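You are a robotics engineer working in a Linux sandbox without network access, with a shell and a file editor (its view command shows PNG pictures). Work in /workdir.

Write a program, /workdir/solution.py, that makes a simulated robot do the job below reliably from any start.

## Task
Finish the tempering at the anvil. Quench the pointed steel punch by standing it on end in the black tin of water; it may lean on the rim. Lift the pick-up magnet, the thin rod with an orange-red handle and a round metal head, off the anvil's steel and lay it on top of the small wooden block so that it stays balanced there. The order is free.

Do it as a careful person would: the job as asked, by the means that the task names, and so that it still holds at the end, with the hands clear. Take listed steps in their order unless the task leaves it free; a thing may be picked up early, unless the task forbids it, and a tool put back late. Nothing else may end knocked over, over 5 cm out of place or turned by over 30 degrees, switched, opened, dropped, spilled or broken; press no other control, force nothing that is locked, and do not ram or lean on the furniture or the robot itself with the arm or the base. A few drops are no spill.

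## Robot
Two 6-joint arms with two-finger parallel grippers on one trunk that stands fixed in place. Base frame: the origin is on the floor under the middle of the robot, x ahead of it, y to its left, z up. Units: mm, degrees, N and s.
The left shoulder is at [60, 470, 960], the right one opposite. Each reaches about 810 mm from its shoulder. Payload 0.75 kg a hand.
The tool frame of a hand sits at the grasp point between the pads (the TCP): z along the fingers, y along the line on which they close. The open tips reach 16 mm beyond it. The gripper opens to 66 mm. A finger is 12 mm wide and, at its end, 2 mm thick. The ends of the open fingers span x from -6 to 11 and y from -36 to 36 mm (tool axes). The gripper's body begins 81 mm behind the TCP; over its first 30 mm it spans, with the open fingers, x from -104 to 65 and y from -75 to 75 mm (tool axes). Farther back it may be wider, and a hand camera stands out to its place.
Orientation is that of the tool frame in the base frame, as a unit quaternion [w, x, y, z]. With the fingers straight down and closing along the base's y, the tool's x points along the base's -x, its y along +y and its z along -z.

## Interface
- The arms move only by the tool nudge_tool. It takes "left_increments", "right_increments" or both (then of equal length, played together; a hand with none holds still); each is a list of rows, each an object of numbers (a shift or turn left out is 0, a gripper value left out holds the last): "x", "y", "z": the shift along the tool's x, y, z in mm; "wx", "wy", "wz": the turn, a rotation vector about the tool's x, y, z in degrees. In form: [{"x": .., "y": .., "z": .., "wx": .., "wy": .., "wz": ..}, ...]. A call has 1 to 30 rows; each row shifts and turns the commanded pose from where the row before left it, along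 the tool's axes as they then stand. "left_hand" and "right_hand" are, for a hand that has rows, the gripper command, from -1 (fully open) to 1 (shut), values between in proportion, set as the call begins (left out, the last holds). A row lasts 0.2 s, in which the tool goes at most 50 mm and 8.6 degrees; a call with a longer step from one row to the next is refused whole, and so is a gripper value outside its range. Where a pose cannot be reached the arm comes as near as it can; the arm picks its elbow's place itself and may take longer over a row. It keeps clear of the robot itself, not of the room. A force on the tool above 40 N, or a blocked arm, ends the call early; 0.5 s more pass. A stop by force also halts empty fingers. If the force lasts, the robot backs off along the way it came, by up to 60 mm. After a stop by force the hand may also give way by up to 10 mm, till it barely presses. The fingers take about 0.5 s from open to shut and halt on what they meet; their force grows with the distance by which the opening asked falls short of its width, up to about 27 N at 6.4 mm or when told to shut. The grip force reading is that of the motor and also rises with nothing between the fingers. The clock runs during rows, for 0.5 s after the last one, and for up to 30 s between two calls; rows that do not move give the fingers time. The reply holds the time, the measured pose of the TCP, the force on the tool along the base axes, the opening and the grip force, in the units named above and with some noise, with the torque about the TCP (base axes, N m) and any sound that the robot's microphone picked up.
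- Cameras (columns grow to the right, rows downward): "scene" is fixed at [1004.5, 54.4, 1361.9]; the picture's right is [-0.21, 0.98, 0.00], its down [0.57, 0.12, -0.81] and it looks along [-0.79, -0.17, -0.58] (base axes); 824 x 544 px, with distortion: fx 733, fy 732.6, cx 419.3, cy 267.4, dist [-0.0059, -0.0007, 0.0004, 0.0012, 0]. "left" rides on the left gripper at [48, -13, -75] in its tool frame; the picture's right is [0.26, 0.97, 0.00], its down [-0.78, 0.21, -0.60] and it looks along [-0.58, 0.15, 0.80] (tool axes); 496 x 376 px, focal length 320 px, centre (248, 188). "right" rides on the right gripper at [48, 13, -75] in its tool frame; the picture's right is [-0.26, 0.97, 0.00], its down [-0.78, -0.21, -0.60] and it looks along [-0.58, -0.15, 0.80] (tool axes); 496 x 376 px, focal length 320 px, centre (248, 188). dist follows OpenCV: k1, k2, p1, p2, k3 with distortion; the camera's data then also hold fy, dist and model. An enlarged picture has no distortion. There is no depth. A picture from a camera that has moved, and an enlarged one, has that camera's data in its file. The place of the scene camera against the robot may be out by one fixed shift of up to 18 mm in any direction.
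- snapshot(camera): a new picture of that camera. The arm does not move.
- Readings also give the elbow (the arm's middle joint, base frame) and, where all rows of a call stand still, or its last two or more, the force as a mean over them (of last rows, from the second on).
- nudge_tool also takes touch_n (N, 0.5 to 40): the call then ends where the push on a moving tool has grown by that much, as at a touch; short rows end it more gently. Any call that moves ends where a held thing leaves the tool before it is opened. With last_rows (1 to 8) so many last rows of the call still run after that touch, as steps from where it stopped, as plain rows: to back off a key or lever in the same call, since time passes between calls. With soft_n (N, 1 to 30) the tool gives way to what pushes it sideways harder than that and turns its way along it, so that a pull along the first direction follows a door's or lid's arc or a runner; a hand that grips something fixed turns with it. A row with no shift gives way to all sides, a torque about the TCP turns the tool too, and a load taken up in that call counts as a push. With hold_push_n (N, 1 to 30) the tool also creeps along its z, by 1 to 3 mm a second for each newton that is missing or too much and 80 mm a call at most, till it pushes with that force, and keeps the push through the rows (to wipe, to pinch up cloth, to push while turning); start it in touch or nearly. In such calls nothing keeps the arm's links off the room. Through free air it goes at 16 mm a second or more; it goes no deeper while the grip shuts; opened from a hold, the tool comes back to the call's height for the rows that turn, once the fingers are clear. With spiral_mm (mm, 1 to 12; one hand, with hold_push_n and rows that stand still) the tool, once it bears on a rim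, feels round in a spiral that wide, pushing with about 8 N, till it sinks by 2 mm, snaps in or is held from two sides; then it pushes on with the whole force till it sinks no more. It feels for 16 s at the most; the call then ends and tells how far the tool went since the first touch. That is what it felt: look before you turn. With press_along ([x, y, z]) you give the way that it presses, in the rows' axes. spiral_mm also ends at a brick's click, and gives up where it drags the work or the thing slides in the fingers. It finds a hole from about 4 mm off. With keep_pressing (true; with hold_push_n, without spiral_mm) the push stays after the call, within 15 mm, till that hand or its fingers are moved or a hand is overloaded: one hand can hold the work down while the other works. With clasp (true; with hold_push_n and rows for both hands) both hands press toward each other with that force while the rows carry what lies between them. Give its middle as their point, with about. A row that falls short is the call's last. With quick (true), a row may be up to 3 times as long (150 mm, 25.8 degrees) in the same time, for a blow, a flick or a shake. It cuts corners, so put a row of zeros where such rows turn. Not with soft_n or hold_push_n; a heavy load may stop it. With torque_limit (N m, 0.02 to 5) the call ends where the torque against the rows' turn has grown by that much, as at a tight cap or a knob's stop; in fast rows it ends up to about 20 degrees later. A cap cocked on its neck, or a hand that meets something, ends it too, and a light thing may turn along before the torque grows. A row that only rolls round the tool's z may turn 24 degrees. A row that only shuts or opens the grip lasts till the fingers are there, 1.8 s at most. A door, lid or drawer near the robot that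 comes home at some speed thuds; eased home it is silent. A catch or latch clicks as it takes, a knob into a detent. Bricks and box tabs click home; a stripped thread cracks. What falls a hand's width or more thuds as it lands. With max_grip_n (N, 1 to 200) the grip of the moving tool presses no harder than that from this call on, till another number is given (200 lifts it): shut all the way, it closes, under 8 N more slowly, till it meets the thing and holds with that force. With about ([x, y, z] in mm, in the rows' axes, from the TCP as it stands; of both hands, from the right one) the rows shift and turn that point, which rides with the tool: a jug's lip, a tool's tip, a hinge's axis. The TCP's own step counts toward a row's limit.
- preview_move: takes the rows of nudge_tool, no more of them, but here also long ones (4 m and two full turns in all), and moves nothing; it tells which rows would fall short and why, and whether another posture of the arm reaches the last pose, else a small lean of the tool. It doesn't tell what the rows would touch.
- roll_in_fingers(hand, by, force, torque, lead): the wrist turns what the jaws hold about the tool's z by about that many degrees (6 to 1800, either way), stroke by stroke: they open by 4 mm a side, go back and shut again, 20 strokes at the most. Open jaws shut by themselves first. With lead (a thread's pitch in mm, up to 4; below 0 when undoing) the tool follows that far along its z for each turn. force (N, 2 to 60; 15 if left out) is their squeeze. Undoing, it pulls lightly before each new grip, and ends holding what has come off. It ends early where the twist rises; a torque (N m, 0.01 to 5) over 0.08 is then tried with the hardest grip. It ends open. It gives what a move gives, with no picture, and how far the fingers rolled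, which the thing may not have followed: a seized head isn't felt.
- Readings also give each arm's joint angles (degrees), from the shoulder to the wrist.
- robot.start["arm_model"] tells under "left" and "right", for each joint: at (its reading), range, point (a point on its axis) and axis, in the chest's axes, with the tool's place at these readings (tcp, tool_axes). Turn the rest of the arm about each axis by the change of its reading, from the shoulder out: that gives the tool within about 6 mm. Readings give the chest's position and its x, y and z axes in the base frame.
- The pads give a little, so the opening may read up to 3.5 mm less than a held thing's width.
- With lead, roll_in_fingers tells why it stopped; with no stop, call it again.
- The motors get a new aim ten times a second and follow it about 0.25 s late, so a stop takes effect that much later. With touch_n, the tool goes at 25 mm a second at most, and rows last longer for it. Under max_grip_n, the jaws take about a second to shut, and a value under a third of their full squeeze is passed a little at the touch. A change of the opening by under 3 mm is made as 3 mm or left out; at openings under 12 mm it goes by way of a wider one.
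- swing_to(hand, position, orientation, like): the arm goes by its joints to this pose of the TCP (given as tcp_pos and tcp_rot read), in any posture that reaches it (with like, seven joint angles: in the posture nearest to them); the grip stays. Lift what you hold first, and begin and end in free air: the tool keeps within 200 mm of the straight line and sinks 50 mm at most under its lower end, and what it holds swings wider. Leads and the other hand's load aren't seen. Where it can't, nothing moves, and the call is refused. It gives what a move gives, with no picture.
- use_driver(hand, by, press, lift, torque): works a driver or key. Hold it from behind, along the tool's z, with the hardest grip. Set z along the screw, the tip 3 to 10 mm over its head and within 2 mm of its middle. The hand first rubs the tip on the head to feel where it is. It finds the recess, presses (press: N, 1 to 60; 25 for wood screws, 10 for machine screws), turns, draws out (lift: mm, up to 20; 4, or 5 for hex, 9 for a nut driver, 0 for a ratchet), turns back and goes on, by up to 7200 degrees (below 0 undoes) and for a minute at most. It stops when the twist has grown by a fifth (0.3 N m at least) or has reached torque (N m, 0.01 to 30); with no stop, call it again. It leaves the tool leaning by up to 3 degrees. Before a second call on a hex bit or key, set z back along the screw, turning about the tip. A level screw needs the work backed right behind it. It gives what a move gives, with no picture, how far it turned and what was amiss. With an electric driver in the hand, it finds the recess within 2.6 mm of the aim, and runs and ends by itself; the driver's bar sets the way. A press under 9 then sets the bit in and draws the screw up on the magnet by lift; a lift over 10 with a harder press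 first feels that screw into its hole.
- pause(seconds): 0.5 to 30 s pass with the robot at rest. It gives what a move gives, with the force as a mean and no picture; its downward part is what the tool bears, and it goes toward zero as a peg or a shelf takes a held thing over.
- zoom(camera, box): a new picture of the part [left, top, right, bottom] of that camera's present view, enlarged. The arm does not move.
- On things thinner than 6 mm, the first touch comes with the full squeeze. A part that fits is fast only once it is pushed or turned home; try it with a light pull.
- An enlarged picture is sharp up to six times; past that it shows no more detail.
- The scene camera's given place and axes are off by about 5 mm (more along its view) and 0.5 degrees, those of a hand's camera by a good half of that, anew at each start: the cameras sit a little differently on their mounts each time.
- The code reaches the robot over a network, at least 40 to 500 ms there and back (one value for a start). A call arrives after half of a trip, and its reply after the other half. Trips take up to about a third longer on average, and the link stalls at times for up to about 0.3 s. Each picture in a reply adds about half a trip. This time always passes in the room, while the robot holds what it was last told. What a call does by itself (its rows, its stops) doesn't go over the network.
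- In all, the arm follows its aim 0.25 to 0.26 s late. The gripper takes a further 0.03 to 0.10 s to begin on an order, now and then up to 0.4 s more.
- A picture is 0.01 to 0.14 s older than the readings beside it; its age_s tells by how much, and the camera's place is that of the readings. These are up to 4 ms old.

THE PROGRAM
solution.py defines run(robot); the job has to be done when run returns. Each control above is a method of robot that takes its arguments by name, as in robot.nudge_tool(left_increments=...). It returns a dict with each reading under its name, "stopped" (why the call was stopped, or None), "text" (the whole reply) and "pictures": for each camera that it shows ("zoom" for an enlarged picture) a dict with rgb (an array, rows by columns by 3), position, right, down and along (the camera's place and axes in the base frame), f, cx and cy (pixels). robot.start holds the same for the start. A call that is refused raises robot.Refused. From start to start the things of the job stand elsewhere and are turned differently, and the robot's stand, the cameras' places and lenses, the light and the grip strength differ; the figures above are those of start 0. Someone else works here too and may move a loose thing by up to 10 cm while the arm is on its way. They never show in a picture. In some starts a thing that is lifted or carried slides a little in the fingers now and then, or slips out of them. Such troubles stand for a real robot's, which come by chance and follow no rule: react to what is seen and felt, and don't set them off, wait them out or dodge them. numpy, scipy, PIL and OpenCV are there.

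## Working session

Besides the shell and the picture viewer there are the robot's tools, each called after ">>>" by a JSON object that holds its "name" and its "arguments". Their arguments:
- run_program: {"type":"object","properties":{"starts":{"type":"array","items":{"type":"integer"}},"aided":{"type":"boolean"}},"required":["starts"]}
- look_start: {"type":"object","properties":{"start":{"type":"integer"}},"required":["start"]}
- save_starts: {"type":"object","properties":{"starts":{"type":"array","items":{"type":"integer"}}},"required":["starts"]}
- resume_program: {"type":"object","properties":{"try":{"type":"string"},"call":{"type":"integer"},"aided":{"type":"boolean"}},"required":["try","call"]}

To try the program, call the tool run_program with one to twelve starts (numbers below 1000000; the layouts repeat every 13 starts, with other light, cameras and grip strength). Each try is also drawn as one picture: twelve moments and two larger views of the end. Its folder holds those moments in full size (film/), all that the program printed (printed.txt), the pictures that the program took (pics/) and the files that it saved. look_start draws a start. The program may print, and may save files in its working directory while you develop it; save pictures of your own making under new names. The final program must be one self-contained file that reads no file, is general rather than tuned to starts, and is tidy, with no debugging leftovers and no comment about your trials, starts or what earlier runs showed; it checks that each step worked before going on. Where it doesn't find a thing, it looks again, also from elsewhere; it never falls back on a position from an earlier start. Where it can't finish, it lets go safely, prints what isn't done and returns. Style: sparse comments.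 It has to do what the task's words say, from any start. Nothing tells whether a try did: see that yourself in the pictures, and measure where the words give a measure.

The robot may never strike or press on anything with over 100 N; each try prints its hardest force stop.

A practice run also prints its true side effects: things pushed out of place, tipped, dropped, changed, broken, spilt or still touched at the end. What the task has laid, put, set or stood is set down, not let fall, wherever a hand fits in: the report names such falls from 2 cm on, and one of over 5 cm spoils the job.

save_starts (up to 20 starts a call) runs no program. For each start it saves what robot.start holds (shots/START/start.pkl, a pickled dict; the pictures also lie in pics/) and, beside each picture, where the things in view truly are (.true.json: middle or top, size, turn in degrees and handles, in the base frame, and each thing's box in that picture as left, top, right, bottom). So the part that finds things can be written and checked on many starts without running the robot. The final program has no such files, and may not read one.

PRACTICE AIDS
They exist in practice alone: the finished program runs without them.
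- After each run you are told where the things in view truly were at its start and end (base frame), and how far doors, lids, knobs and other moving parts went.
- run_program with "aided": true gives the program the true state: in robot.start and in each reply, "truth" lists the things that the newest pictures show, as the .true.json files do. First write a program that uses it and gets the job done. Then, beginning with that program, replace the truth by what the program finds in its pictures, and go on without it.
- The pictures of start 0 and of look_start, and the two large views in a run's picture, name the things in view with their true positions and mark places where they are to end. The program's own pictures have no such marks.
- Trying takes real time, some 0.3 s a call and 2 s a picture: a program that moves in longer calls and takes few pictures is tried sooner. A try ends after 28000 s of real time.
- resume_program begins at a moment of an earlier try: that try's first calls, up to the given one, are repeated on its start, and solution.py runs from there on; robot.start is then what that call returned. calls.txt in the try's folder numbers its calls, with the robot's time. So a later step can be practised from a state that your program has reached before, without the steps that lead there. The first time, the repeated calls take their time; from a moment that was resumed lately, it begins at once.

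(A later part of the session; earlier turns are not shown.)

```bash
cd /workdir && ls && wc -l src/*.py && cat build.sh && ls runs | tail -20
```

```text
build.sh
clean.py
d.sh
e.py
ed.py
kin.py
last.sh
old
ov.py
pics
runs
sheet.py
shots
solution.py
src
src_bak5
start0
study.py
t_fine.py
t_finger.py
t_first.py
t_first2.py
t_fit.py
t_grips.py
t_hand.py
t_head.py
t_joint.py
t_log.py
t_map.py
t_model.py
t_park.py
t_path.py
t_plan.py
t_point.py
t_pose.py
t_q.py
t_rel.py
t_route.py
t_search.py
t_shape.py
t_slide.py
t_swing.py
t_tau.py
u.py
v
x_exp.py
xlib.py
  202 src/a_base.py
  223 src/b_view.py
  204 src/c_belief.py
  141 src/d_arm.py
  210 src/e_plan.py
  483 src/f_job.py
   72 src/z_dev.py
 1535 total
cd /workdir; cat src/[a-f]_*.py > clean.py; if [ "$1" = final ]; then cp clean.py solution.py; else cat clean.py src/z_dev.py > solution.py; fi; python3 -c "import solution" && wc -l solution.py
019_start143
019_start144
019_start145
019_start146
019_start147
019_start148
019_start149
019_start150
020_start151
020_start152
020_start153
020_start154
020_start155
020_start156
020_start157
020_start158
020_start159
020_start160
020_start161
020_start163
```

```bash
cd /workdir && cat src/a_base.py src/b_view.py
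```

```text
"""Lay the pick-up magnet on the block and stand the punch, point down, in the tin.

Units are mm, degrees, N and s. A pose is a pair (rotation matrix, position); most
functions also take whole arrays of them.
"""
import collections
import copy
import itertools

import cv2
import numpy as np
from scipy.spatial.transform import Rotation

UP = np.array([0.0, 0.0, 1.0])


class Trouble(Exception):
    """A step went otherwise than planned."""


def length(v):
    return np.linalg.norm(v, axis=-1)


def unit(v):
    return v / (length(v)[..., None] + 1e-12)


def spin(vector):
    angle = np.radians(length(vector))[..., None, None]
    k = np.cross(np.eye(3), unit(np.asarray(vector, float))[..., None, :])
    return np.eye(3) + np.sin(angle) * k + (1 - np.cos(angle)) * (k @ k)


def spin_of(matrix):
    return Rotation.from_matrix(matrix).as_rotvec(degrees=True)


def about(axis, angle):
    return spin(np.multiply.outer(angle, np.eye(3)["xyz".index(axis)]))


def bearing(v):
    return np.degrees(np.arctan2(v[..., 1], v[..., 0]))


def chain(a, b):
    return a[0] @ b[0], a[1] + (a[0] @ b[1][..., None])[..., 0]


def inverse(pose):
    back = np.swapaxes(pose[0], -1, -2)
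    return back, -(back @ pose[1][..., None])[..., 0]


def carry(pose, points):
    return points @ np.swapaxes(pose[0], -1, -2) + pose[1][..., None, :]


def shifted(pose, shift):
    place = pose[1] + shift
    return np.broadcast_to(pose[0], place.shape + (3,)), place


def part_of(poses, index):
    return poses[0][index], poses[1][index]


def grid(*spans):
    return np.array(list(itertools.product(*spans)), float).reshape(-1, len(spans))


def square(centre, half):
    return centre[0] - half, centre[0] + half, centre[1] - half, centre[1] + half


def lathe(profile, sides=24, axis=0):
    """Corners of a turned body, from (place along the axis, distance of its flats)."""
    angle = (np.arange(sides) + 0.5) * 2 * np.pi / sides
    ring = np.column_stack([0 * angle, np.cos(angle), np.sin(angle)]) / np.cos(np.pi / sides)
    return np.roll(np.vstack([ring * r + [s, 0, 0] for s, r in profile]), axis, axis=1)


# The things, as convex parts. A rod lies along its x, from its blunt end; tin and block stand on z = 0.
ANVIL_HEIGHT = 720.0
LENGTH = {"magnet": 168.0, "punch": 116.0}
MIRROR = {"magnet": 60.5, "punch": 58.0}  # Turned about this point, a rod looks much the same.
RISE = {"magnet": 7.8, "punch": 11.0, "tin": 0.0, "block": 0.0}
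MIDDLE = {"magnet": np.array([98.0, 0, 0]), "punch": np.array([54.0, 0, 0]),
          "tin": np.zeros(3), "block": np.zeros(3)}
TIN_RADIUS, TIN_HEIGHT, TIN_FLOOR, RIM_RADIUS, BEAD = 41.5, 88.3, 3.0, 41.0, 1.5
BLOCK = np.array([55.0, 62.0, 60.0])
SHAPES = {
    "block": [np.vstack([grid(*[(-h, h) for h in BLOCK / 2 - 1 + k]) for k in np.eye(3)]) + UP * BLOCK[2] / 2],
    "magnet": [lathe([(0, 3), (3, 5.8), (7, 7.2), (15, 7.5), (120, 6.5), (121, 6)], 16),
               lathe([(124, 3.5), (143, 3.5)], 12),
               lathe([(151, 4.5), (155, 8.3), (168, 8.3)], 16)],
    "tin": [lathe([(0, TIN_RADIUS), (TIN_HEIGHT, TIN_RADIUS)], 36, 2)],
    "punch": [np.vstack([lathe([(0, 5.2), (1.5, 6.3), (10, 8.0), (20, 9.8), (28, 11), (73, 11), (82, 10.4)], 8),
                         lathe([(90, 9.5), (98, 8.1), (105, 6.3), (111, 3.5), (116, 0.2)], 16)])],
}


def resting(name, x, y, heading, level):
    """Pose of a thing that rests on a top at this level, with its middle at x, y."""
    turn = about("z", heading)
    middle = np.stack(np.broadcast_arrays(x, y, level + RISE[name]), -1)
    return turn, middle - turn @ MIDDLE[name]


def leaning(tin, heading, lean, gap):
    """Pose of the punch on its point in the tin, with this gap to the rim."""
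    turn, slope = about("z", heading) @ about("y", 90 - lean), np.radians(lean)
    out = (TIN_HEIGHT - TIN_FLOOR) * np.tan(slope) + RISE["punch"] / np.cos(slope) + BEAD + gap - RIM_RADIUS
    point = tin[1] + out[..., None] * about("z", heading)[..., 0] + TIN_FLOOR * UP
    return turn, point - LENGTH["punch"] * turn[..., 0]


def middle_of(name, pose):
    return pose[1] + pose[0] @ MIDDLE[name]


def reversed_rod(name, pose):
    return pose[0] @ about("z", 180), pose[1] + 2 * MIRROR[name] * pose[0][:, 0]


def distance_to(name, pose, points, hollow=False):
    """How far points lie outside a thing; the tin may count as hollow down to its water."""
    x, y, z = np.moveaxis((points - pose[1]) @ pose[0], -1, 0)
    if name == "block":
        out = np.abs(np.stack([x, y, z - BLOCK[2] / 2], -1)) - BLOCK / 2
        return length(np.maximum(out, 0)) + np.minimum(out.max(-1), 0)
    if name == "tin":
        radial = np.hypot(x, y) - RIM_RADIUS
        wall = np.hypot(radial, np.maximum(z - TIN_HEIGHT, 0)) - BEAD
        return np.minimum(wall, np.maximum(radial, z - (0.6 if hollow else 1) * TIN_HEIGHT))
    beyond = x - np.clip(x, RISE[name] / 2, LENGTH[name] - RISE[name] / 2)
    return np.sqrt(beyond ** 2 + y ** 2 + z ** 2) - RISE[name]


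# The arms: base, shoulder, elbow and three joints of the wrist.
SHOULDER = {"left": np.array([60.0, 470.0, 960.0]), "right": np.array([60.0, -470.0, 960.0])}
OTHER = {"left": "right", "right": "left"}
UPPER_ARM, FOREARM, HAND = np.array([59.5, 0.0, 300.0]), 300.0, 200.0
FULL_OPENING, PAD = 66.0, np.array([2.5, 0.0, 7.0])
FINGER_EDGE = np.array([(14.2, 13.6, -14), (7.9, 0.55, 16.9), (-2.3, 0.35, 16.3), (-12.5, 3.0, -14)])


def links(side, joints):
    """Elbow, wrist and tool pose at these joint angles."""
    q = np.moveaxis(joints, -1, 0)
    upper = about("z", q[0]) @ about("y", q[1])
    fore = upper @ about("y", q[2])
    turn = fore @ about("z", q[3]) @ about("y", q[4]) @ about("z", q[5])
    elbow = SHOULDER[side] + upper @ UPPER_ARM
    wrist = elbow + FOREARM * fore[..., 2]
    return elbow, wrist, (turn, wrist + HAND * turn[..., 2])


def tool_at(side, joints):
    return links(side, joints)[2]


def joints_for(side, tool):
    """Joint angles for a tool pose; out of reach the elbow comes out straight."""
    wrist = tool[1] - HAND * tool[0][..., 2] - SHOULDER[side]
    upper, crank = length(UPPER_ARM), np.arctan2(UPPER_ARM[0], UPPER_ARM[2])
    bend = np.arccos(np.clip((length(wrist) ** 2 - upper ** 2 - FOREARM ** 2) / (2 * upper * FOREARM), -1, 1))
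    lift = (np.arctan2(length(wrist[..., :2]), wrist[..., 2])
            - np.arctan2(FOREARM * np.sin(bend), upper + FOREARM * np.cos(bend)))
    m = about("y", -np.degrees(lift + bend)) @ about("z", -bearing(wrist)) @ tool[0]
    return np.degrees(np.stack([np.radians(bearing(wrist)), lift - crank, bend + crank,
                                np.arctan2(m[..., 1, 2], m[..., 0, 2]), np.arccos(np.clip(m[..., 2, 2], -1, 1)),
                                np.arctan2(m[..., 2, 1], -m[..., 2, 0])], -1))


def leeway(joints):
    """Degrees left to the nearest joint limit or awkward posture."""
    low, high = np.array([-110, -40, 42, -125, 10, -170]), np.array([110, 69, 150, 125, 122, 170])
    return np.minimum(joints - low, high - joints).min(-1)


def hand_parts(side, opening):
    """Convex parts of a hand in its tool frame: fingers, rail, cameras and wrist."""
    slices = ((16, -2, 7, 0, 2), (5, -6, 11, 1, 7), (-5, -10, 13, 2, 12), (-15, -14, 15, 3, 17),
              (-24, -18, 18, 4, 21), (-32, -22, 20, 5, 25), (-48, -29, 29, 7, 27), (-64, -24, 24, 7, 27),
              (-80, -20, 20, 7, 27))
    parts = [np.vstack([grid((x0, x1), (s * (opening / 2 + y0), s * (opening / 2 + y1)), (z,))
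                        for z, x0, x1, y0, y1 in slices]) for s in (-1, 1)]
    lens = 13 if side == "right" else -13
    return parts + [grid((-20, 0, 20), np.linspace(-75, 75, 7), (-104, -80)),
                    grid((30, 65), (lens - 10, lens + 10), (-93, -74)),
                    grid((-108, -85, -62), (-25, 0, 25), (-135, -95)),
                    grid((-37, 30), (-30, 30), np.linspace(-230, -100, 5))]


def arm_parts(side, joints, opening):
    """Convex parts of a whole arm in the base frame."""
    elbow, wrist, tool = links(side, joints)
    cube = grid(*[(-36, 36)] * 3)
    beams = [(np.linspace(a, b, 6)[:, None] + cube).reshape(-1, 3) for a, b in ((SHOULDER[side], elbow), (elbow, wrist))]
    return [carry(tool, part) for part in hand_parts(side, opening)] + beams


class View:
    """One picture, with its colour and edge maps."""

    BINS = 12

    def __init__(self, camera, picture):
        self.camera = camera
        rgb = np.ascontiguousarray(picture["rgb"])
        self.focal = np.array([picture["f"], picture.get("fy", picture["f"])], float)
        self.centre = np.array([picture["cx"], picture["cy"]]) - 0.5
        if picture.get("dist") is not None:
            matrix = np.column_stack([np.vstack([np.diag(self.focal), [0, 0]]), [*self.centre, 1]])
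            rgb = cv2.undistort(rgb, matrix, np.array(picture["dist"], float))
        axes = np.column_stack([picture[k] for k in ("right", "down", "along")])
        self.given = Rotation.from_matrix(axes).as_matrix(), np.array(picture["position"], float)
        self.pose = self.given
        self.size = np.array(rgb.shape[1::-1])
        self.hidden = np.zeros(rgb.shape[:2], np.uint8)
        lab = cv2.cvtColor(rgb.astype(np.float32) / 255, cv2.COLOR_RGB2Lab)
        self.lab = cv2.GaussianBlur(lab, (0, 0), 1.0)
        tone = self.lab * np.float32([1, 1.3, 1.3])
        tone[..., 0] = 45 * np.log(tone[..., 0] + 12)
        self.slope = [cv2.Sobel(tone, cv2.CV_32F, *d) / 8 for d in ((1, 0), (0, 1))]
        self.edge_maps = {}
        self.learn_colours({}, 0)

    def project(self, points, pose=None):
        local = carry(inverse(pose or self.pose), points)
        return local[..., :2] / np.maximum(local[..., 2:], 5.0) * self.focal + self.centre

    def depth(self, points):
        return (points - self.pose[1]) @ self.pose[0][:, 2]

    def scale(self, points):
        """Pixels to the millimetre at these points."""
        return self.focal[0] / np.maximum(self.depth(points), 60.0)

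    def index(self, pixels):
        u, v = np.moveaxis(np.clip(np.rint(pixels), 0, self.size - 1).astype(np.int32), -1, 0)
        return v, u

    def shows(self, pixels, hidden=None):
        inside = ((pixels > 3) & (pixels < self.size - 4)).all(-1)
        return inside & ((self.hidden if hidden is None else hidden)[self.index(pixels)] == 0)

    def cover(self, mask, points, margin):
        """Paint a convex body, grown by some pixels, into a mask."""
        depth = self.depth(points)
        front, back = points[depth > 8], points[depth <= 8]
        if not len(front):
            return
        if len(back):
            share = (self.depth(front)[:, None] - 8) / (self.depth(front)[:, None] - self.depth(back))
            front = np.vstack([front, (front[:, None] + share[..., None] * (back - front[:, None])).reshape(-1, 3)])
        hull = cv2.convexHull(np.clip(self.project(front), -2e4, 2e4).astype(np.int32))
        cv2.fillConvexPoly(mask, hull, 1)
        cv2.polylines(mask, [hull], True, 1, int(2 * margin))

    def masked_by(self, poses):
        mask = self.hidden.copy()
        for name, pose in poses.items():
            for part in SHAPES[name]:
                self.cover(mask, carry(pose, part), 3)
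        return mask

    def in_sight(self, points, others):
        """Which points are in the picture and hidden by neither an arm nor these things."""
        seen = self.shows(self.project(points)) & (self.depth(points) > 30)
        rays = self.pose[1] - points
        way = length(rays)[:, None]
        steps = np.hstack([np.minimum(np.arange(4, 280, 4.0), way), np.maximum(way - np.arange(20, 160, 4.0), 4)])
        rays = points[:, None] + steps[..., None] * unit(rays)[:, None]
        for name, pose in others.items():
            seen &= distance_to(name, pose, rays, hollow=True).min(1) > 1
        return seen

    @staticmethod
    def crossing(gx, gy, normal):
        """Clearness, 0 to 1, and steepness of an edge that runs across this normal."""
        nx, ny = normal[..., :1], normal[..., 1:]
        across, along = length(gx * nx + gy * ny), length(gx * ny - gy * nx)
        edge = np.maximum(across - along, 0) ** 2
        return edge / (edge + 1.5 ** 2), across

    def edges(self, pixels, normal, slack):
        """Clearness of the edges within some pixels of these places."""
        if slack not in self.edge_maps:
            angles = np.arange(self.BINS) * np.pi / self.BINS
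            maps = [self.crossing(*self.slope, np.float32([np.cos(a), np.sin(a)]))[0] for a in angles]
            wide = [cv2.dilate(m, np.ones((2 * (slack // 2) + 1,) * 2)) for m in maps]
            self.edge_maps[slack] = np.stack([cv2.GaussianBlur(m, (0, 0), 0.3 + slack / 2.5) for m in wide])
        way = np.rint(bearing(normal) * self.BINS / 180).astype(int) % self.BINS
        return self.edge_maps[slack][(way, *self.index(pixels))]

    def nearest_edges(self, pixels, normal, reach):
        """For each place the best edge along its normal: how far out it lies and how clear it is."""
        steps = np.linspace(-1, 1, 33)
        offsets = steps * reach[:, None]
        lines = (pixels[:, None] + offsets[..., None] * normal[:, None]).astype(np.float32)
        gx, gy = (cv2.remap(g, lines[..., 0], lines[..., 1], cv2.INTER_LINEAR) for g in self.slope)
        clear, steep = self.crossing(gx, gy, normal[:, None])
        peak = np.pad((steep[:, 1:-1] >= steep[:, :-2]) & (steep[:, 1:-1] > steep[:, 2:]), ((0, 0), (1, 1)))
        best = np.arange(len(pixels)), np.argmax(peak * clear * np.exp(-0.7 * steps ** 2), axis=1)
        return offsets[best], (clear * peak)[best]

    def trace(self, line, pose):
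        """Evenly spaced points of a line on a thing, with their normals in the picture."""
        placed = carry(pose, line)
        step = np.diff(self.project(placed), axis=0)
        way = np.r_[0, np.cumsum(length(step) + 1e-6)]
        count = int(np.clip(way[-1] / 5, 8, 100))
        at = (np.arange(count) + 0.5) * way[-1] / count
        k = np.searchsorted(way, at) - 1
        share = (at - way[k]) / (way[k + 1] - way[k])
        depth = np.maximum(self.depth(placed), 5.0)
        share = share * depth[k] / (share * depth[k] + (1 - share) * depth[k + 1])
        return line[k] + share[:, None] * (line[k + 1] - line[k]), unit(step[k, ::-1] * [1, -1])

    def contour(self, body, pose):
        hull = cv2.convexHull(self.project(carry(pose, body)).astype(np.float32), returnPoints=False)[:, 0]
        return self.trace(body[np.r_[hull, hull[0]]], pose)

    def outline(self, name, pose):
        """Points of a thing's edges in its own frame, their outward normals, and which bound its main colour."""
        pieces = [self.contour(part, pose) for part in SHAPES[name]]
        if name == "tin":
            wall = pieces[0][0][:, 2] < TIN_HEIGHT - 6
            rim, normal = self.contour(lathe([(TIN_HEIGHT, RIM_RADIUS)], 36, 2), pose)
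            out = BEAD * normal @ self.pose[0][:, :2].T @ pose[0]
            pieces = [part_of(pieces[0], wall), (rim + out, normal), (rim - out, -normal)]
        points, normals = (np.vstack(column) for column in zip(*pieces))
        return points, normals, np.arange(len(points)) < len(pieces[0][0])

    def learn_colours(self, poses, level):
        """Map how well each pixel suits each thing, and the anvil's face as it looks round the things on it."""
        light, a, b = np.moveaxis(self.lab, -1, 0)
        chroma, hue = np.hypot(a, b) / (light + 16), np.degrees(np.arctan2(b, a))
        grey = np.clip((0.32 - chroma) / 0.1, 0, 1)
        self.face = None
        rings = [carry(p, lathe([(0, 22 if n in LENGTH else 48)], 24, 2) + MIDDLE[n])
                 for n, p in poses.items() if abs(p[1][2] - level - RISE[n]) < 6]
        if rings:
            pixels = self.project(np.vstack(rings) * [1, 1, 0] + UP * level)
            colours = self.lab[self.index(pixels[self.shows(pixels, self.masked_by(poses))])]
            if len(colours) >= 6:
                colour = np.median(colours[colours[:, 0] >= np.percentile(colours[:, 0], 35)], axis=0)
                tint = length(self.lab[..., 1:] / (self.lab[..., :1] + 16) - colour[1:] / (colour[0] + 16))
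                shade = np.log((light + 16) / (colour[0] + 16))
                self.face = np.exp(-0.5 * ((tint / 0.075) ** 2 + (shade / 0.25) ** 2))
                grey = grey * (1 - self.face)
        self.suits = {"magnet": np.clip((chroma - 0.2) / 0.25, 0, 1) * np.clip((24 - np.abs(hue - 40)) / 8, 0, 1),
                      "block": np.clip((chroma - 0.22) / 0.15, 0, 1) * np.clip((24 - np.abs(hue - 77)) / 8, 0, 1),
                      "tin": grey, "punch": grey}

    def merit(self, name, pixels, normal, main, scale, edges, on_anvil=True):
        """How well each outline point is borne out by its edge and by the colours on both sides."""
        if name not in SHAPES or (name == "punch" and not on_anvil):
            return edges
        step = 4 * scale[:, None] * normal
        inner, outer = self.suits[name][self.index(pixels - step)], self.index(pixels + step)
        if self.face is None or name in ("magnet", "block"):
            contrast = inner - self.suits[name][outer]
        else:
            contrast = inner * (0.4 + 0.6 * self.face[outer])
        return np.where(main, (edges + contrast) / 2, edges * 0.8)

    def best_shift(self, name, pose, shifts, hidden=None, others=None):
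        """Score and pose of the likeliest of these shifts of a thing."""
        points, normal, main = (column[::2] for column in self.outline(name, pose))
        points = carry(pose, points)
        scale = self.scale(points)
        pixels = self.project(points + shifts[:, None])
        seen = self.shows(pixels, hidden)
        if others:
            seen &= self.in_sight(points, others)
        edges = self.edges(pixels, normal, int(np.clip(round(2.2 * scale.mean()), 2, 6)))
        merit = self.merit(name, pixels, normal, main, scale, edges, others is None)
        score = (merit * seen + 0.3 * ~seen).mean(1) * (seen.mean(1) > 0.3)
        return score.max(), shifted(pose, shifts[score.argmax()])

    def search(self, name, others, level, area):
        """Scores and poses of a thing that rests within an area (x0, x1, y0, y1) at this level."""
        hidden = self.masked_by({n: p for n, p in others.items() if name == "punch" or n != "block"})
        spots = grid(np.arange(*area[:2], 3.0), np.arange(*area[2:], 3.0), (level,))
        if not len(spots):
            return []
        scale = np.median(self.scale(spots))
        core = self.project(spots + UP * {"magnet": 8, "punch": 11, "block": 45, "tin": 60}[name])
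        likely = cv2.GaussianBlur(self.suits[name], (0, 0), 2.5 * scale)[self.index(core)] > 0.3
        keep = likely & self.shows(core, hidden) & (self.depth(spots) > 50)
        if self.face is not None and name in ("punch", "tin"):
            near = cv2.blur(self.face, (int(scale * (50 if name == "punch" else 130)),) * 2)
            keep &= near[self.index(self.project(spots))] > 0.12
        spots = spots[keep]
        headings = {"magnet": range(0, 360, 4), "punch": range(0, 360, 5), "block": range(0, 180, 10), "tin": [0]}
        cells = np.unique(spots[:, :2] // 120, axis=0, return_inverse=True)[1].ravel()
        found = []
        for cell, heading in itertools.product(np.unique(cells), headings[name]):
            here = spots[cells == cell]
            x, y, _ = here.mean(0)
            shifts = here - here.mean(0) + about("z", heading)[:, 0] * (25 if name == "magnet" else 0)
            found.append(self.best_shift(name, resting(name, x, y, heading, level), shifts, hidden))
        return found

    def search_tin(self, tin):
        """Scores and poses of the punch as it may lean in the tin."""
        shifts = grid(range(-4, 5, 2), range(-4, 5, 2), (0,))
        poses = [leaning(tin, heading, lean, 0) for heading, lean in grid(range(0, 360, 8), range(2, 40, 5))]
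        poses += [reversed_rod("punch", pose) for pose in poses]
        return [self.best_shift("punch", pose, shifts, others={"tin": tin}) for pose in poses]

    def search_hand(self, name, pose, tool, slide):
        """Scores and poses of a rod that may have slid or swung between the pads."""
        found, axis = [], pose[0][:, 0]
        pivot = pose[1] + axis * (axis @ (tool[1] + tool[0] @ PAD - pose[1]))
        for angle in range(-100, 101, 4):
            turn = spin(angle * tool[0][:, 1])
            swung = turn @ pose[0], pivot + turn @ (pose[1] - pivot)
            shifts = grid(range(-slide, slide + 1, 2), (0,), range(-6, 7, 2)) @ swung[0].T
            found.append(self.best_shift(name, swung, shifts, others={}))
        return found
```

```bash
cd /workdir && cat src/c_belief.py src/d_arm.py
```

```text
ARM_SPREAD = [1.4, 0.6, 1.0, 3.0, 2.6, 2.6]
PRIOR = {"scene": [11, 11, 11, 0.5, 0.5, 0.5], "shot": [0.6, 0.6, 0.6, 0.1, 0.1, 0.1], "level": [2.0],
         "left": ARM_SPREAD, "right": ARM_SPREAD,
         "left mount": [2.2, 2.4, 3.6, 0.3, 0.3, 0.3], "right mount": [2.2, 2.4, 3.6, 0.3, 0.3, 0.3],
         **{name: [0.0] * 6 for name in SHAPES}}


def flat_spread(name, mm, degrees):
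    """Spread of a thing's pose that leaves it flat on what bears it."""
    return [mm, mm, 0.4, 0, 0.3 if name in LENGTH else 0, 0 if name == "tin" else degrees]


class Belief:
    """Kalman estimate of where the things, the cameras and the hands truly are.

    The state holds the errors of the scene camera, of the joints' readings, of the hand cameras'
    mounts, of the anvil's height and of each thing's pose. `where` tells what bears each thing.
    """

    def __init__(self):
        ends = np.cumsum([len(spread) for spread in PRIOR.values()])
        self.slot = {key: slice(end - len(PRIOR[key]), end) for key, end in zip(PRIOR, ends)}
        self.mean = np.zeros(ends[-1])
        self.cov = np.diag(np.concatenate(list(PRIOR.values())) ** 2)
        self.joints, self.opening, self.anchor, self.where = {}, {}, {}, {}

    def value(self, key, state=None):
        return (self.mean if state is None else state)[..., self.slot[key]]

    def error(self, key, state):
        value = self.value(key, state)
        return spin(value[..., 3:]), value[..., :3]

    def loosen(self, key, spread):
        self.cov[self.slot[key], self.slot[key]] += np.diag(np.square(spread))

    def reset(self, key, spread):
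        self.mean[self.slot[key]] = self.cov[self.slot[key]] = self.cov[:, self.slot[key]] = 0
        self.loosen(key, spread)

    def note_arm(self, side, joints, opening):
        self.loosen(side, 0.02 * np.sqrt(np.abs(joints - self.joints.get(side, joints))))
        self.joints[side], self.opening[side] = joints, opening

    def level(self):
        return ANVIL_HEIGHT + self.value("level")[0]

    def tool(self, side, state=None):
        return tool_at(side, self.joints[side] + self.value(side, state))

    def support(self, where, state=None):
        if where in SHOULDER:
            return self.tool(where, state)
        return np.eye(3), UP * self.value("level", state)

    def put(self, name, pose, where, spread):
        self.anchor[name], self.where[name] = chain(inverse(self.support(where)), pose), where
        self.reset(name, spread)

    def grip(self, name, side, spread):
        """The pads square a rod to themselves and centre it."""
        turn, place = chain(inverse(self.tool(side)), self.pose(name))
        along, across = unit(turn[:, 0] * [1, 0, 1]), np.sign(turn[1, 1]) * np.array([0.0, 1.0, 0.0])
        held = np.column_stack([along, across, np.cross(along, across)]), place * [1, 0, 1]
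        self.put(name, chain(self.tool(side), held), side, spread)

    def forget(self, name):
        self.anchor.pop(name, None)
        self.where.pop(name, None)

    def pose(self, name, state=None):
        if name in SHOULDER:
            return self.tool(name, state)
        turn, shift = self.error(name, state)
        own = turn, shift + MIDDLE[name] - turn @ MIDDLE[name]
        return chain(self.support(self.where[name], state), chain(self.anchor[name], own))

    def poses(self, *but):
        return {name: self.pose(name) for name in self.anchor if name not in but}

    def held_by(self, side):
        return next((name for name, where in self.where.items() if where == side), None)

    def camera(self, view, state=None):
        if view.camera == "scene":
            turn, shift = self.error("scene", state)
            return turn @ view.given[0], view.given[1] + shift
        mount = chain(inverse(tool_at(view.camera, self.joints[view.camera])), view.given)
        mount = chain(chain(mount, self.error(view.camera + " mount", state)), self.error("shot", state))
        return chain(self.tool(view.camera, state), mount)

    def arm(self, side):
        return arm_parts(side, self.joints[side] + self.value(side), self.opening[side])

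    def settle(self, view):
        """Give a picture its camera's pose, the mask of the arms and its colours."""
        view.pose = self.camera(view)
        view.hidden[:] = 0
        for side in SHOULDER:
            for part in self.arm(side)[:2 if side == view.camera else None]:
                view.cover(view.hidden, part, 3 if side == view.camera else 3 + 6 * view.scale(part).min())
        view.learn_colours(self.poses(), self.level())

    def traces(self, view, names):
        """For each thing of which enough shows: its outline points, normals and colour marks."""
        traces = {}
        for name in names:
            pose = self.pose(name)
            if name in SHOULDER:
                edge = FINGER_EDGE + [0, self.opening[name] / 2, 0]
                pieces = [view.trace(edge * [1, s, 1], pose) for s in (-1, 1)]
                points, normal = (np.vstack(column) for column in zip(*pieces))
                traces[name] = points, normal, np.zeros(len(points), bool)
            elif view.depth(middle_of(name, pose)) > 30:
                outline = view.outline(name, pose)
                seen = view.in_sight(carry(pose, outline[0]), self.poses(name))
                if seen.mean() > 0.22 and seen.sum() >= 10:
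                    traces[name] = tuple(column[seen] for column in outline)
        return traces

    def share_shown(self, view, name, pose):
        return view.in_sight(carry(pose, view.outline(name, pose)[0]), self.poses(name)).mean()

    def ends_shown(self, view, name):
        """Evidence for the parts of a rod by which its ends differ: above 0 for them, below 0 against."""
        pose = self.pose(name)
        points, normal, _ = view.outline(name, pose)
        telling = np.abs(points[:, 0] - MIRROR[name]) > {"magnet": 66, "punch": 40}[name]
        points = carry(pose, points[telling])
        seen, noise = view.in_sight(points, self.poses(name)), 0.6 + 0.35 * view.scale(points)
        if name == "punch" and seen.mean() < 0.8:
            return np.nan
        offset, clear = view.nearest_edges(view.project(points), normal[telling], 2.3 * noise)
        return ((clear * np.exp(-0.5 * (offset / noise) ** 2) - 0.12) * seen).mean()

    def pixels(self, view, traces, state):
        points = [carry(self.pose(name, state), trace[0]) for name, trace in traces.items()]
        return view.project(np.concatenate(points, -2), self.camera(view, state))

    def merit(self, view, name, trace, pixels, edges):
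        scale = view.scale(carry(self.pose(name), trace[0]))
        return view.merit(name, pixels, *trace[1:], scale, edges, self.where.get(name) == "anvil")

    def linearise(self, view, traces, root):
        """Pixels of the outlines, and their shift for one deviation along each column of the covariance's root."""
        pixels = self.pixels(view, traces, self.mean + 1e-3 * np.vstack([0 * self.mean, root.T]))
        return pixels[0], (pixels[1:] - pixels[0]) / 1e-3

    def align(self, view, traces, root):
        """Try all of the three errors that move the outlines most; gives the best, in deviations."""
        pixels, slope = self.linearise(view, traces, root)
        ways, sizes, moves = np.linalg.svd(slope.reshape(len(slope), -1), full_matrices=False)
        spans = 3.2 * sizes[:3] / np.sqrt(len(pixels))
        slack = next((s for s in (2, 3, 4, 5) if np.prod(2 * (spans // s) + 1) < 9000), 6)
        trials = grid(*[np.arange(-(span // slack), span // slack + 1) * slack * 3.2 / span for span in spans])
        pixels = pixels + ((trials * sizes[:3]) @ moves[:3]).reshape(len(trials), -1, 2)
        merits, start = [], 0
        for name, trace in traces.items():
            own = pixels[:, start:start + len(trace[0]):2]
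            start += len(trace[0])
            trace = tuple(column[::2] for column in trace)
            merit = self.merit(view, name, trace, own, view.edges(own, trace[1], slack))
            merits.append(np.where(view.shows(own) | (name in SHOULDER), merit, 0.25))
        score = np.hstack(merits).mean(1) - 0.006 * length(trials) ** 2
        return ways[:, :3] @ trials[score.argmax()]

    def fitted(self, view, names, align=True):
        """A new estimate, drawn to these things' edges in the picture, and how well each then fits (0 to 1)."""
        new = copy.deepcopy(self)
        new.reset("shot", PRIOR["shot"])
        values, vectors = np.linalg.eigh(new.cov)
        root = (vectors * np.sqrt(np.maximum(values, 0)))[:, values > 1e-9]
        prior, step = new.mean.copy(), np.zeros(root.shape[1])
        view.pose = new.camera(view)
        traces = new.traces(view, names)
        if traces and align:
            step = new.align(view, traces, root)
        for reach in (3.5, 3.0, 2.2, 1.6, 1.2, 1.0):
            new.mean = prior + root @ step
            view.pose = new.camera(view)
            traces = new.traces(view, names) if reach > 2 else traces
            if not traces:
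                return self, {}
            pixels, slope = new.linearise(view, traces, root)
            normal = np.vstack([trace[1] for trace in traces.values()])
            scale = np.concatenate([view.scale(carry(new.pose(n), t[0])) for n, t in traces.items()])
            crowd = np.concatenate([np.full(len(t[0]), 1 + len(t[0]) / 20) for t in traces.values()])
            noise = 0.6 + 0.35 * scale
            offset, clear = view.nearest_edges(pixels, normal, 1.8 * reach * noise)
            slope = (slope * normal).sum(-1).T
            start, miss = step, offset
            for _ in range(3):
                weight = clear / (1 + (miss / (reach * noise)) ** 2) / (noise ** 2 * crowd)
                information = np.eye(len(step)) + slope.T @ (weight[:, None] * slope)
                step = np.linalg.solve(information, slope.T @ (weight * (offset + slope @ start)))
                miss = offset - slope @ (step - start)
        new.mean, new.cov = prior + root @ step, root @ np.linalg.solve(information, root.T)
        view.pose = new.camera(view)
        bounds = np.cumsum([len(trace[0]) for trace in traces.values()])[:-1]
        edges = np.split(clear * np.exp(-0.5 * (miss / noise) ** 2), bounds)
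        return new, {name: new.merit(view, name, trace, own, edge).mean()
                     for (name, trace), own, edge in zip(traces.items(), np.split(pixels, bounds), edges)}


class Arm:
    """Moves one hand to true poses, leading each joint by what its friction and load hold it back.

    `leads` holds that angle for a falling and for a growing joint angle, and `way` runs from -1 to 1 between them.
    """

    def __init__(self, job, side):
        self.job, self.side = job, side
        self.read(job.robot.start)
        self.aim = self.target = self.joints
        self.way = np.zeros(6)
        self.leads = np.array([[-0.12, -2.4, -0.1, -0.1, -0.5, -0.2], [0.12, 0.25, 0.5, 0.2, -0.1, 0.1]])

    @property
    def tool(self):
        return self.job.belief.tool(self.side)

    def read(self, reply):
        w, *xyz = reply[f"{self.side}_tcp_rot"]
        tool = Rotation.from_quat([*xyz, w]).as_matrix(), np.array(reply[f"{self.side}_tcp_pos"], float)
        self.joints, self.opening = joints_for(self.side, tool), reply[f"{self.side}_opening"]
        self.job.belief.note_arm(self.side, self.joints, self.opening)

    def send(self, rows, **options):
        """Play some rows; tells whether they ran to their end."""
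        reply = self.job.robot.nudge_tool(**{f"{self.side}_increments": rows}, **options)
        for arm in self.job.arms.values():
            arm.read(reply)
        if reply["stopped"]:
            self.aim = self.target = self.joints
            self.way = np.zeros(6)
        return not reply["stopped"]

    def jaws(self, opening, wait=2):
        grip = {f"{self.side}_hand": float(np.clip(1 - 2 * opening / FULL_OPENING, -1, 1))}
        if not any(self.send([{}] * wait, **grip) for _ in range(3)):
            raise Trouble(f"the {self.side} fingers are blocked")

    def staggered(self, path):
        """The same way, but with a nearly straight arm the shoulder rises first and sinks last.

        Turning against each other there, shoulder and elbow have their friction read as a great force.
        """
        raised = path.copy()
        shoulder, elbow = raised[:, 1], raised[:, 2]
        for i in range(len(path) - 1):
            if elbow[i + 1] < min(elbow[i], 52) and np.ptp(elbow) > 1.5:
                shoulder[i + 1] = min(shoulder[i:i + 2])
        for i in reversed(range(len(path) - 1)):
            if elbow[i] < min(elbow[i + 1], 66):
                shoulder[i] = min(shoulder[i:i + 2])
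        turn, wrist = tool_at(self.side, path)[0], links(self.side, raised)[1]
        return np.vstack([path[0], joints_for(self.side, (turn, wrist + HAND * turn[..., 2])), path[-1]])

    def aims(self, path):
        """What to command so that the joints follow a path."""
        aims = [self.aim]
        for here, there in zip(path, path[1:]):
            move = there - here
            self.way = np.clip(self.way + move / 0.15, -1, 1)
            idle, busy = (1, 2) if abs(move[1]) < abs(move[2]) else (2, 1)
            if here[2] < 66 and abs(move[idle]) < 0.01 < abs(move[busy]) and self.way[1] * self.way[2] < 0:
                self.way[idle] = 0.4 * self.way[busy]
            lead = (self.leads[0] * (1 - self.way) + self.leads[1] * (1 + self.way)) / 2
            aims += [here + lead, there + lead]
        return np.array(aims)

    def increments(self, joints):
        tools = tool_at(self.side, joints)
        turn, shift = chain(inverse(part_of(tools, np.s_[:-1])), part_of(tools, np.s_[1:]))
        return shift, spin_of(turn)

    def play(self, path, step):
        """Pass through these joint readings, by at most `step` mm a row; tells whether that ran to its end."""
        aims = self.aims(self.staggered(path))
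        shift, turn = self.increments(aims)
        time = np.r_[0, np.cumsum(np.maximum(length(shift) / step, length(turn) / min(7.0, 2 + step / 5)) + 1e-9)]
        at = np.linspace(0, time[-1], int(time[-1]) + 2)
        aims = np.column_stack([np.interp(at, time, joint) for joint in aims.T])
        rows = [dict(zip(("x", "y", "z", "wx", "wy", "wz"), row)) for row in np.hstack(self.increments(aims)).tolist()]
        rows.append({})
        self.aim, self.target = aims[-1], path[-1]
        return all(self.send(rows[first:first + 30]) for first in range(0, len(rows), 30))

    def learn_leads(self, start):
        trust = np.tile(np.minimum(0.4 + np.abs(self.joints - start) / 10, 0.8), (2, 1))
        trust[:, 1] *= (self.way[1] == [-1, 1]) & (self.joints[1] > 25)
        self.leads += trust * np.clip(self.target - self.joints, -1.5, 1.5)

    def follow(self, path, step):
        """Pass through these true joint angles in free air, going on where friction has caused a stop."""
        path, start = path - self.job.belief.value(self.side), self.joints
        for _ in range(5):
            held = self.opening
            if self.play(path, step):
                return self.learn_leads(start)
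            if self.opening < held - 4:
                break
            onward = min(length(path - self.joints).argmin() + 1, len(path) - 1)
            path, step = np.vstack([self.joints, path[onward:]]), 0.7 * step
        raise Trouble(f"the {self.side} arm was stopped")

    def line_to(self, goal):
        turn, place = tool_at(self.side, self.target + self.job.belief.value(self.side))
        share = np.linspace(0, 1, int(length(goal[1] - place) / 10) + 2)[:, None]
        path = joints_for(self.side, (spin(share * spin_of(goal[0] @ turn.T)) @ turn, place + share * (goal[1] - place)))
        if leeway(path).min() < min(-15, leeway(self.joints) - 3):
            raise Trouble(f"the {self.side} arm can't reach that far")
        return path

    def rise(self, height, step=10):
        goal = shifted(self.tool, height * UP)
        self.target = self.joints
        for _ in range(3):
            self.follow(self.line_to(goal), step)
            if goal[1][2] - self.tool[1][2] < 0.4 * height:
                return

    def sink(self, goal, until, slack=0.0):
        """Lower the hand upon a pose, to this height above it; tells whether something held it back."""
        level = height = self.tool[1][2] - goal[1][2]
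        held = self.opening
        while height > until + slack:
            step = 4 if height > level + 4 else np.clip(level - max(until, 0) - 3 * (not slack), 3, 24)
            level, start, before = level - step, self.joints, height
            ran = self.play(self.line_to(shifted(goal, level * UP)) - self.job.belief.value(self.side), 3 + step / 4)
            height = self.tool[1][2] - goal[1][2]
            if self.opening < held - 4:
                raise Trouble(f"the {self.side} hand has lost what it held")
            if height > level + (6 if height < 5 else 10) and before - height < 2 or level < until - 20:
                return True
            if ran and before - height > 0.6 * step:
                self.learn_leads(start)
        return False

    def ease(self):
        """Stop pressing on what the hand has met."""
        self.way = np.zeros(6)
        self.play(self.joints[None], 10)
```

```bash
cd /workdir && cat src/e_plan.py
```

```text
GOAL = {"magnet": "block", "punch": "tin"}
HOVER = {"anvil": 40.0, "block": 30.0, "tin": 108.0}
TAKING = {"magnet": 32.0, "punch": 40.0}
ROLL = {"magnet": 15, "punch": 20}
LEAVING = {"magnet": 28.0, "punch": 33.0}
Places = collections.namedtuple("Places", "where poses costs")


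class Planner:
    """Chooses grips, resting places, viewpoints and routes among the things as they are believed to be."""

    def __init__(self, belief, footprints, mishaps):
        self.belief, self.footprints, self.mishaps = belief, footprints, mishaps

    def clearance(self, points, *but, hollow=False):
        """Least distance of these points from the things and from the robot's trunk."""
        room = np.maximum(points[..., 0] - 190, points[..., 2] - 860)
        for name, pose in self.belief.poses(*but).items():
            if self.belief.where[name] not in SHOULDER:
                # Nothing may pass under the magnet's overhanging ends.
                floor = [-np.inf, -np.inf, pose[1][2] if name == "magnet" else -np.inf]
                room = np.minimum(room, distance_to(name, pose, np.maximum(points, floor), hollow))
        return room.min(-1)

    def clear_of_other_arm(self, side, points):
        elbow, wrist, tool = links(OTHER[side], self.belief.joints[OTHER[side]])
        balls = np.vstack([np.linspace(elbow, wrist, 4), carry(tool, grid((-20,), (0,), (-110, -50)))])
        return length(points[..., None, :] - balls).min((-1, -2)) - 110

    def table(self, side, name, places, grips, taking=False, coming_from=None):
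        """Cost of each place (rows) with each grip (columns): poor reach, little room, long turns, mishaps."""
        tools = chain(part_of(places.poses, np.s_[:, None]), inverse(grips))
        joints, above = (joints_for(side, shifted(tools, height * UP)) - self.belief.value(side)
                         for height in (0, HOVER[places.where]))
        spare = np.minimum(leeway(joints), leeway(above) + 2)
        cost = np.where(spare > 0, (np.maximum(7 - spare, 0) / 4) ** 2, np.inf) + places.costs[:, None]
        if coming_from is not None:
            cost += (np.abs(joints - coming_from).max(-1) / 200) ** 2
        if taking and name == "punch":
            # With one fingertip higher than the other, the grip is too shallow to bear the punch by its end.
            cost += (tools[0][..., 2, 1] * length(middle_of(name, grips)) / 4) ** 2
        for turn, place in self.mishaps:
            cost += 4 * (length((tools[1] - place) * [1, 1, 0.4]) < 20) * ((tools[0] * turn).sum((-1, -2)) > 2.95)
        hand = np.vstack(hand_parts(side, (TAKING if taking else LEAVING)[name]))
        on_block, in_tin = places.where == "block", places.where == "tin"
        reached = np.isfinite(cost)
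        tools, room = part_of(tools, reached), []
        for some in np.array_split(np.arange(reached.sum()), reached.sum() // 2000 + 1):
            points = carry(part_of(tools, some), hand)
            height = points[:, hand[:, 2] < -30, 2].min(-1) - self.belief.level() - on_block * BLOCK[2]
            beside = self.clearance(points, name, "block" if on_block else name, hollow=in_tin)
            room.append(np.minimum(beside, height + 4))
        room = np.concatenate(room)
        cost[reached] += np.where(room > 2, (np.maximum(16 - room, 0) / 6) ** 2, np.inf)
        return cost

    def cheapest(self, side, name, places, grips, coming_from=None):
        """Cost of the best place for each grip, allowing for a punch that swings down between the pads."""
        costs = [self.table(side, name, places, grips, coming_from=coming_from).min(0, initial=np.inf)]
        if name == "punch":
            axis = grips[0][..., 0]
            swing = np.clip((middle_of(name, grips) * axis).sum(-1) - 14, 0, 20) * -np.sign(axis[:, 0])
            for factor in (0.75, 1.5):
                swung = chain((about("y", factor * swing), np.zeros(3)), grips)
                costs.append(self.table(side, name, places, swung, coming_from=coming_from).min(0, initial=12))
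        return np.maximum(costs[0], np.average(costs, 0, (3, 2, 1)[:len(costs)]))

    @staticmethod
    def grips(name):
        """Poses of a rod in the tool frame, with their costs."""
        spots = {"magnet": (40, 55, 70, 85, 100, 113), "punch": (25, 31, 40, 54, 66)}[name]
        along, pitch, flip = grid(spots, range(-42, 49, 6), (0, 180)).T
        turn = about("y", 180 - pitch) @ about("z", flip)
        lowest = (grid((-4.5, 4.5), (0,), (16,)) @ np.swapaxes(turn, 1, 2))[..., 2].min(1)
        depth = (1.0 - lowest - RISE[name]) / np.cos(np.radians(pitch))
        place = np.outer(along, [1, 0, 0]) - 2.5 * turn[..., 0] - depth[:, None] * turn[..., 2]
        cost = ((along - MIDDLE[name][0]) / {"magnet": 50, "punch": 35}[name]) ** 2 + (pitch / 70) ** 2
        return inverse((turn, place)), cost

    @staticmethod
    def rolled(places, rolls):
        """Every place of a lying rod with every roll of the hand about it."""
        index, roll = grid(range(len(places.costs)), rolls).T
        turn, place = part_of(places.poses, index.astype(int))
        costs = places.costs[index.astype(int)] + (roll / 20) ** 2
        return Places(places.where, (turn @ about("x", roll), place), costs)

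    def goals(self, name):
        """Places in which a rod may be left for good."""
        if name == "punch":
            # The steeper it stands and the less way it has to tip to the rim, the less likely its point is to skid.
            heading, lean, gap = grid(range(0, 360, 10), (6, 10, 14, 19, 24, 29), (3, 8, 13)).T
            costs = np.minimum(((lean + 0.65 * gap - 8) / 9) ** 2, 2.2) + ((gap - 3) / 12) ** 2
            costs[lean + gap > 36] = np.inf
            return Places("tin", leaning(self.belief.pose("tin"), heading, lean, gap), costs)
        x, y, level = self.belief.pose("block")[1] + BLOCK[2] * UP
        heading = np.arange(0, 360, 10.0)
        poses = resting(name, x + 0 * heading, y, heading, level)
        rod = carry(poses, grid(np.linspace(0, LENGTH[name], 12), (0,), (0,)))
        room = self.clearance(rod - BLOCK[2] * UP, name, "block")
        costs = np.where(self.clearance(rod, name, "block") > 20, (np.maximum(120 - room, 0) / 80) ** 2, np.inf)
        return self.rolled(Places("block", poses, costs), (-16, -8, 0, 8, 16))

    def stopovers(self, name):
        """Places well within the anvil's known top at which a rod may wait for a better grip."""
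        corners = cv2.convexHull(np.vstack(self.footprints)[:, :2].astype(np.float32))[:, 0]
        spots = grid(*[np.arange(low, high, 5) for low, high in zip(corners.min(0), corners.max(0))])
        inset = np.array([cv2.pointPolygonTest(corners, tuple(spot), True) for spot in spots])
        bands = spots[:, np.ptp(corners, axis=0).argmax()] // 25
        best = np.array([np.argmax(inset - 1e4 * (bands != band)) for band in np.unique(bands)])
        index, heading = grid(best, range(0, 360, 15)).T
        index = index.astype(int)
        poses = resting(name, *spots[index].T, heading, self.belief.level())
        rod = carry(poses, grid(np.linspace(0, LENGTH[name], 10), (0,), (0,)))
        room = np.minimum(self.clearance(rod, name) - RISE[name], 1.5 * inset[index])
        return Places("anvil", poses, np.where(room > 12, (np.maximum(35 - room, 0) / 20) ** 2, np.inf))

    def useful_stopovers(self, name):
        """The stopovers from which the goal is best reached, with the cost of going on."""
        stops = self.stopovers(name)
        stops = Places("anvil", part_of(stops.poses, np.isfinite(stops.costs)), stops.costs[np.isfinite(stops.costs)])
        grips, costs = self.grips(name)
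        onward = np.full(len(stops.costs), np.inf)
        for side in SHOULDER:
            final = costs + self.cheapest(side, name, self.goals(name), grips)
            good = np.argsort(final)[:10 if name == "punch" else 40]
            takes = self.table(side, name, self.rolled(stops, (-12, 0, 12)), part_of(grips, good), True)
            onward = np.minimum(onward, (takes + final[good]).reshape(len(onward), 3 * len(good)).min(1))
        good = np.argsort(onward)[:50]
        return self.rolled(Places("anvil", part_of(stops.poses, good), onward[good] + 1.0), (-16, -8, 0, 8, 16))

    def choose_grip(self, name):
        """The hand that is to take a rod, and its tool pose; nothing if no hand can."""
        grips, costs = self.grips(name)
        here = Places(self.belief.where[name], part_of(self.belief.pose(name), None), np.zeros(1))
        takes, options = self.rolled(here, range(-ROLL[name], ROLL[name] + 1, 5)), [(np.inf,)]
        for destinations in (self.goals, self.useful_stopovers):
            places = destinations(name)
            for side in SHOULDER:
                cost = self.table(side, name, takes, grips, True) + costs
                good = np.argsort(cost.min(0))[:120]
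                tools = chain(part_of(takes.poses, cost.argmin(0)[good]), inverse(part_of(grips, good)))
                cost = cost.min(0)[good] + self.cheapest(side, name, places, part_of(grips, good), joints_for(side, tools))
                if np.isfinite(cost).any():
                    options.append((cost.min(), side, part_of(tools, cost.argmin())))
            if min(options, key=lambda option: option[0])[0] < 2:
                break
        return min(options, key=lambda option: option[0])[1:]

    def choose_place(self, name):
        """What is to bear a held rod, and in which pose; nothing if no place is within reach."""
        side = self.belief.where[name]
        grip = chain(inverse(self.belief.tool(side)), self.belief.pose(name))
        options = [(np.inf,)]
        for destinations in (self.goals, self.useful_stopovers):
            places = destinations(name)
            cost = self.table(side, name, places, part_of(grip, None), coming_from=self.belief.joints[side])[:, 0]
            if np.isfinite(cost).any():
                options.append((cost.min(), places.where, part_of(places.poses, cost.argmin())))
            if min(options)[0] < 3:
                break
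        return min(options)[1:]

    def vantage(self, side, points, mount, view, tried):
        """Tool pose from which a hand's camera has a good view of these points, unlike those tried."""
        heading, pitch, flip, away = grid(range(0, 360, 20), (0, 15, 30, 45), (0, 180), (250, 320)).T
        turn = about("z", heading) @ about("y", 180 - pitch) @ about("z", flip)
        sight = turn @ unit(np.array([-0.36, 0, 0.93]))
        tools = turn, points.mean(0) - sight * away[:, None] - turn @ mount[1]
        joints = joints_for(side, tools)
        hand = carry(tools, np.vstack(hand_parts(side, FULL_OPENING)))
        room = np.minimum(self.clearance(hand), self.clear_of_other_arm(side, hand))
        cost = (4 * (1 - view.shows(view.project(points, chain(tools, mount))).mean(1)) + 3 * (1 + sight[:, 2])
                + away / 500 + np.abs(joints - self.belief.joints[side]).max(-1) / 250)
        cost += 2 * (self.clear_of_other_arm(side, np.linspace(tools[1], points.mean(0), 8, axis=1)) < -50)
        for earlier in tried:
            cost += 2 * np.exp(-(length(tools[1] - earlier[1]) / 100) ** 2)
        cost[(leeway(joints) < 4) | (room < 30) | (hand[..., 2].min(1) < self.belief.level() + 110)] = np.inf
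        return part_of(tools, cost.argmin()) if np.isfinite(cost.min()) else None

    def route(self, side, goal, margin):
        """Joint angles along a way to a tool pose, raised no more than is needed to clear everything."""
        start, held = self.belief.tool(side), self.belief.held_by(side)
        body = np.vstack(hand_parts(side, self.belief.opening[side]))
        if held:
            rod = lathe([(s, RISE[held]) for s in np.linspace(0, LENGTH[held], 10)], 4)
            body = np.vstack([body, carry(chain(inverse(start), self.belief.pose(held)), rod)])
        ends = joints_for(side, start), joints_for(side, goal)
        extent = max(length(goal[1] - start[1]), 2 * np.abs(ends[1] - ends[0]).max())
        share = np.linspace(0, 1, int(extent / 10) + 2)[:, None]
        turn, arc = tool_at(side, ends[0] + share * (ends[1] - ends[0]))
        line = start[1] + share * (goal[1] - start[1])
        lifts = np.arange(0, 240, 6.0)
        for place in (line, arc) if held and joints_for(side, (turn, line))[:, 2].min() > 50 else (arc, line):
            points = carry((turn, place), body)
            room = np.stack([np.minimum(self.clearance(points + lift * UP),
                                        points[..., 2].min(1) + lift - self.belief.level()) for lift in lifts], 1)
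            lift = lifts[np.argmax(np.minimum.accumulate(room[:, ::-1], 1)[:, ::-1] >= margin, 1)]
            lift = (lift - 1.5 * np.maximum(extent * np.abs(share - share.T) - 10, 0)).max(1)
            path = np.vstack([np.linspace(start[1], start[1] + lift[0] * UP, 6), place + lift[:, None] * UP,
                              np.linspace(goal[1] + lift[-1] * UP, goal[1], 6)])
            tools = np.concatenate([turn[[0] * 6], turn, turn[[-1] * 6]]), path
            joints = joints_for(side, tools)
            gap = self.clear_of_other_arm(side, carry(tools, body))
            if (leeway(joints).min() > min(-12, leeway(ends[0]) - 2) and np.abs(np.diff(joints, axis=0)).max() < 30
                    and gap.min() > min(0, gap[0] - 25)):
                return joints
        raise Trouble(f"there is no free way for the {side} hand")
```

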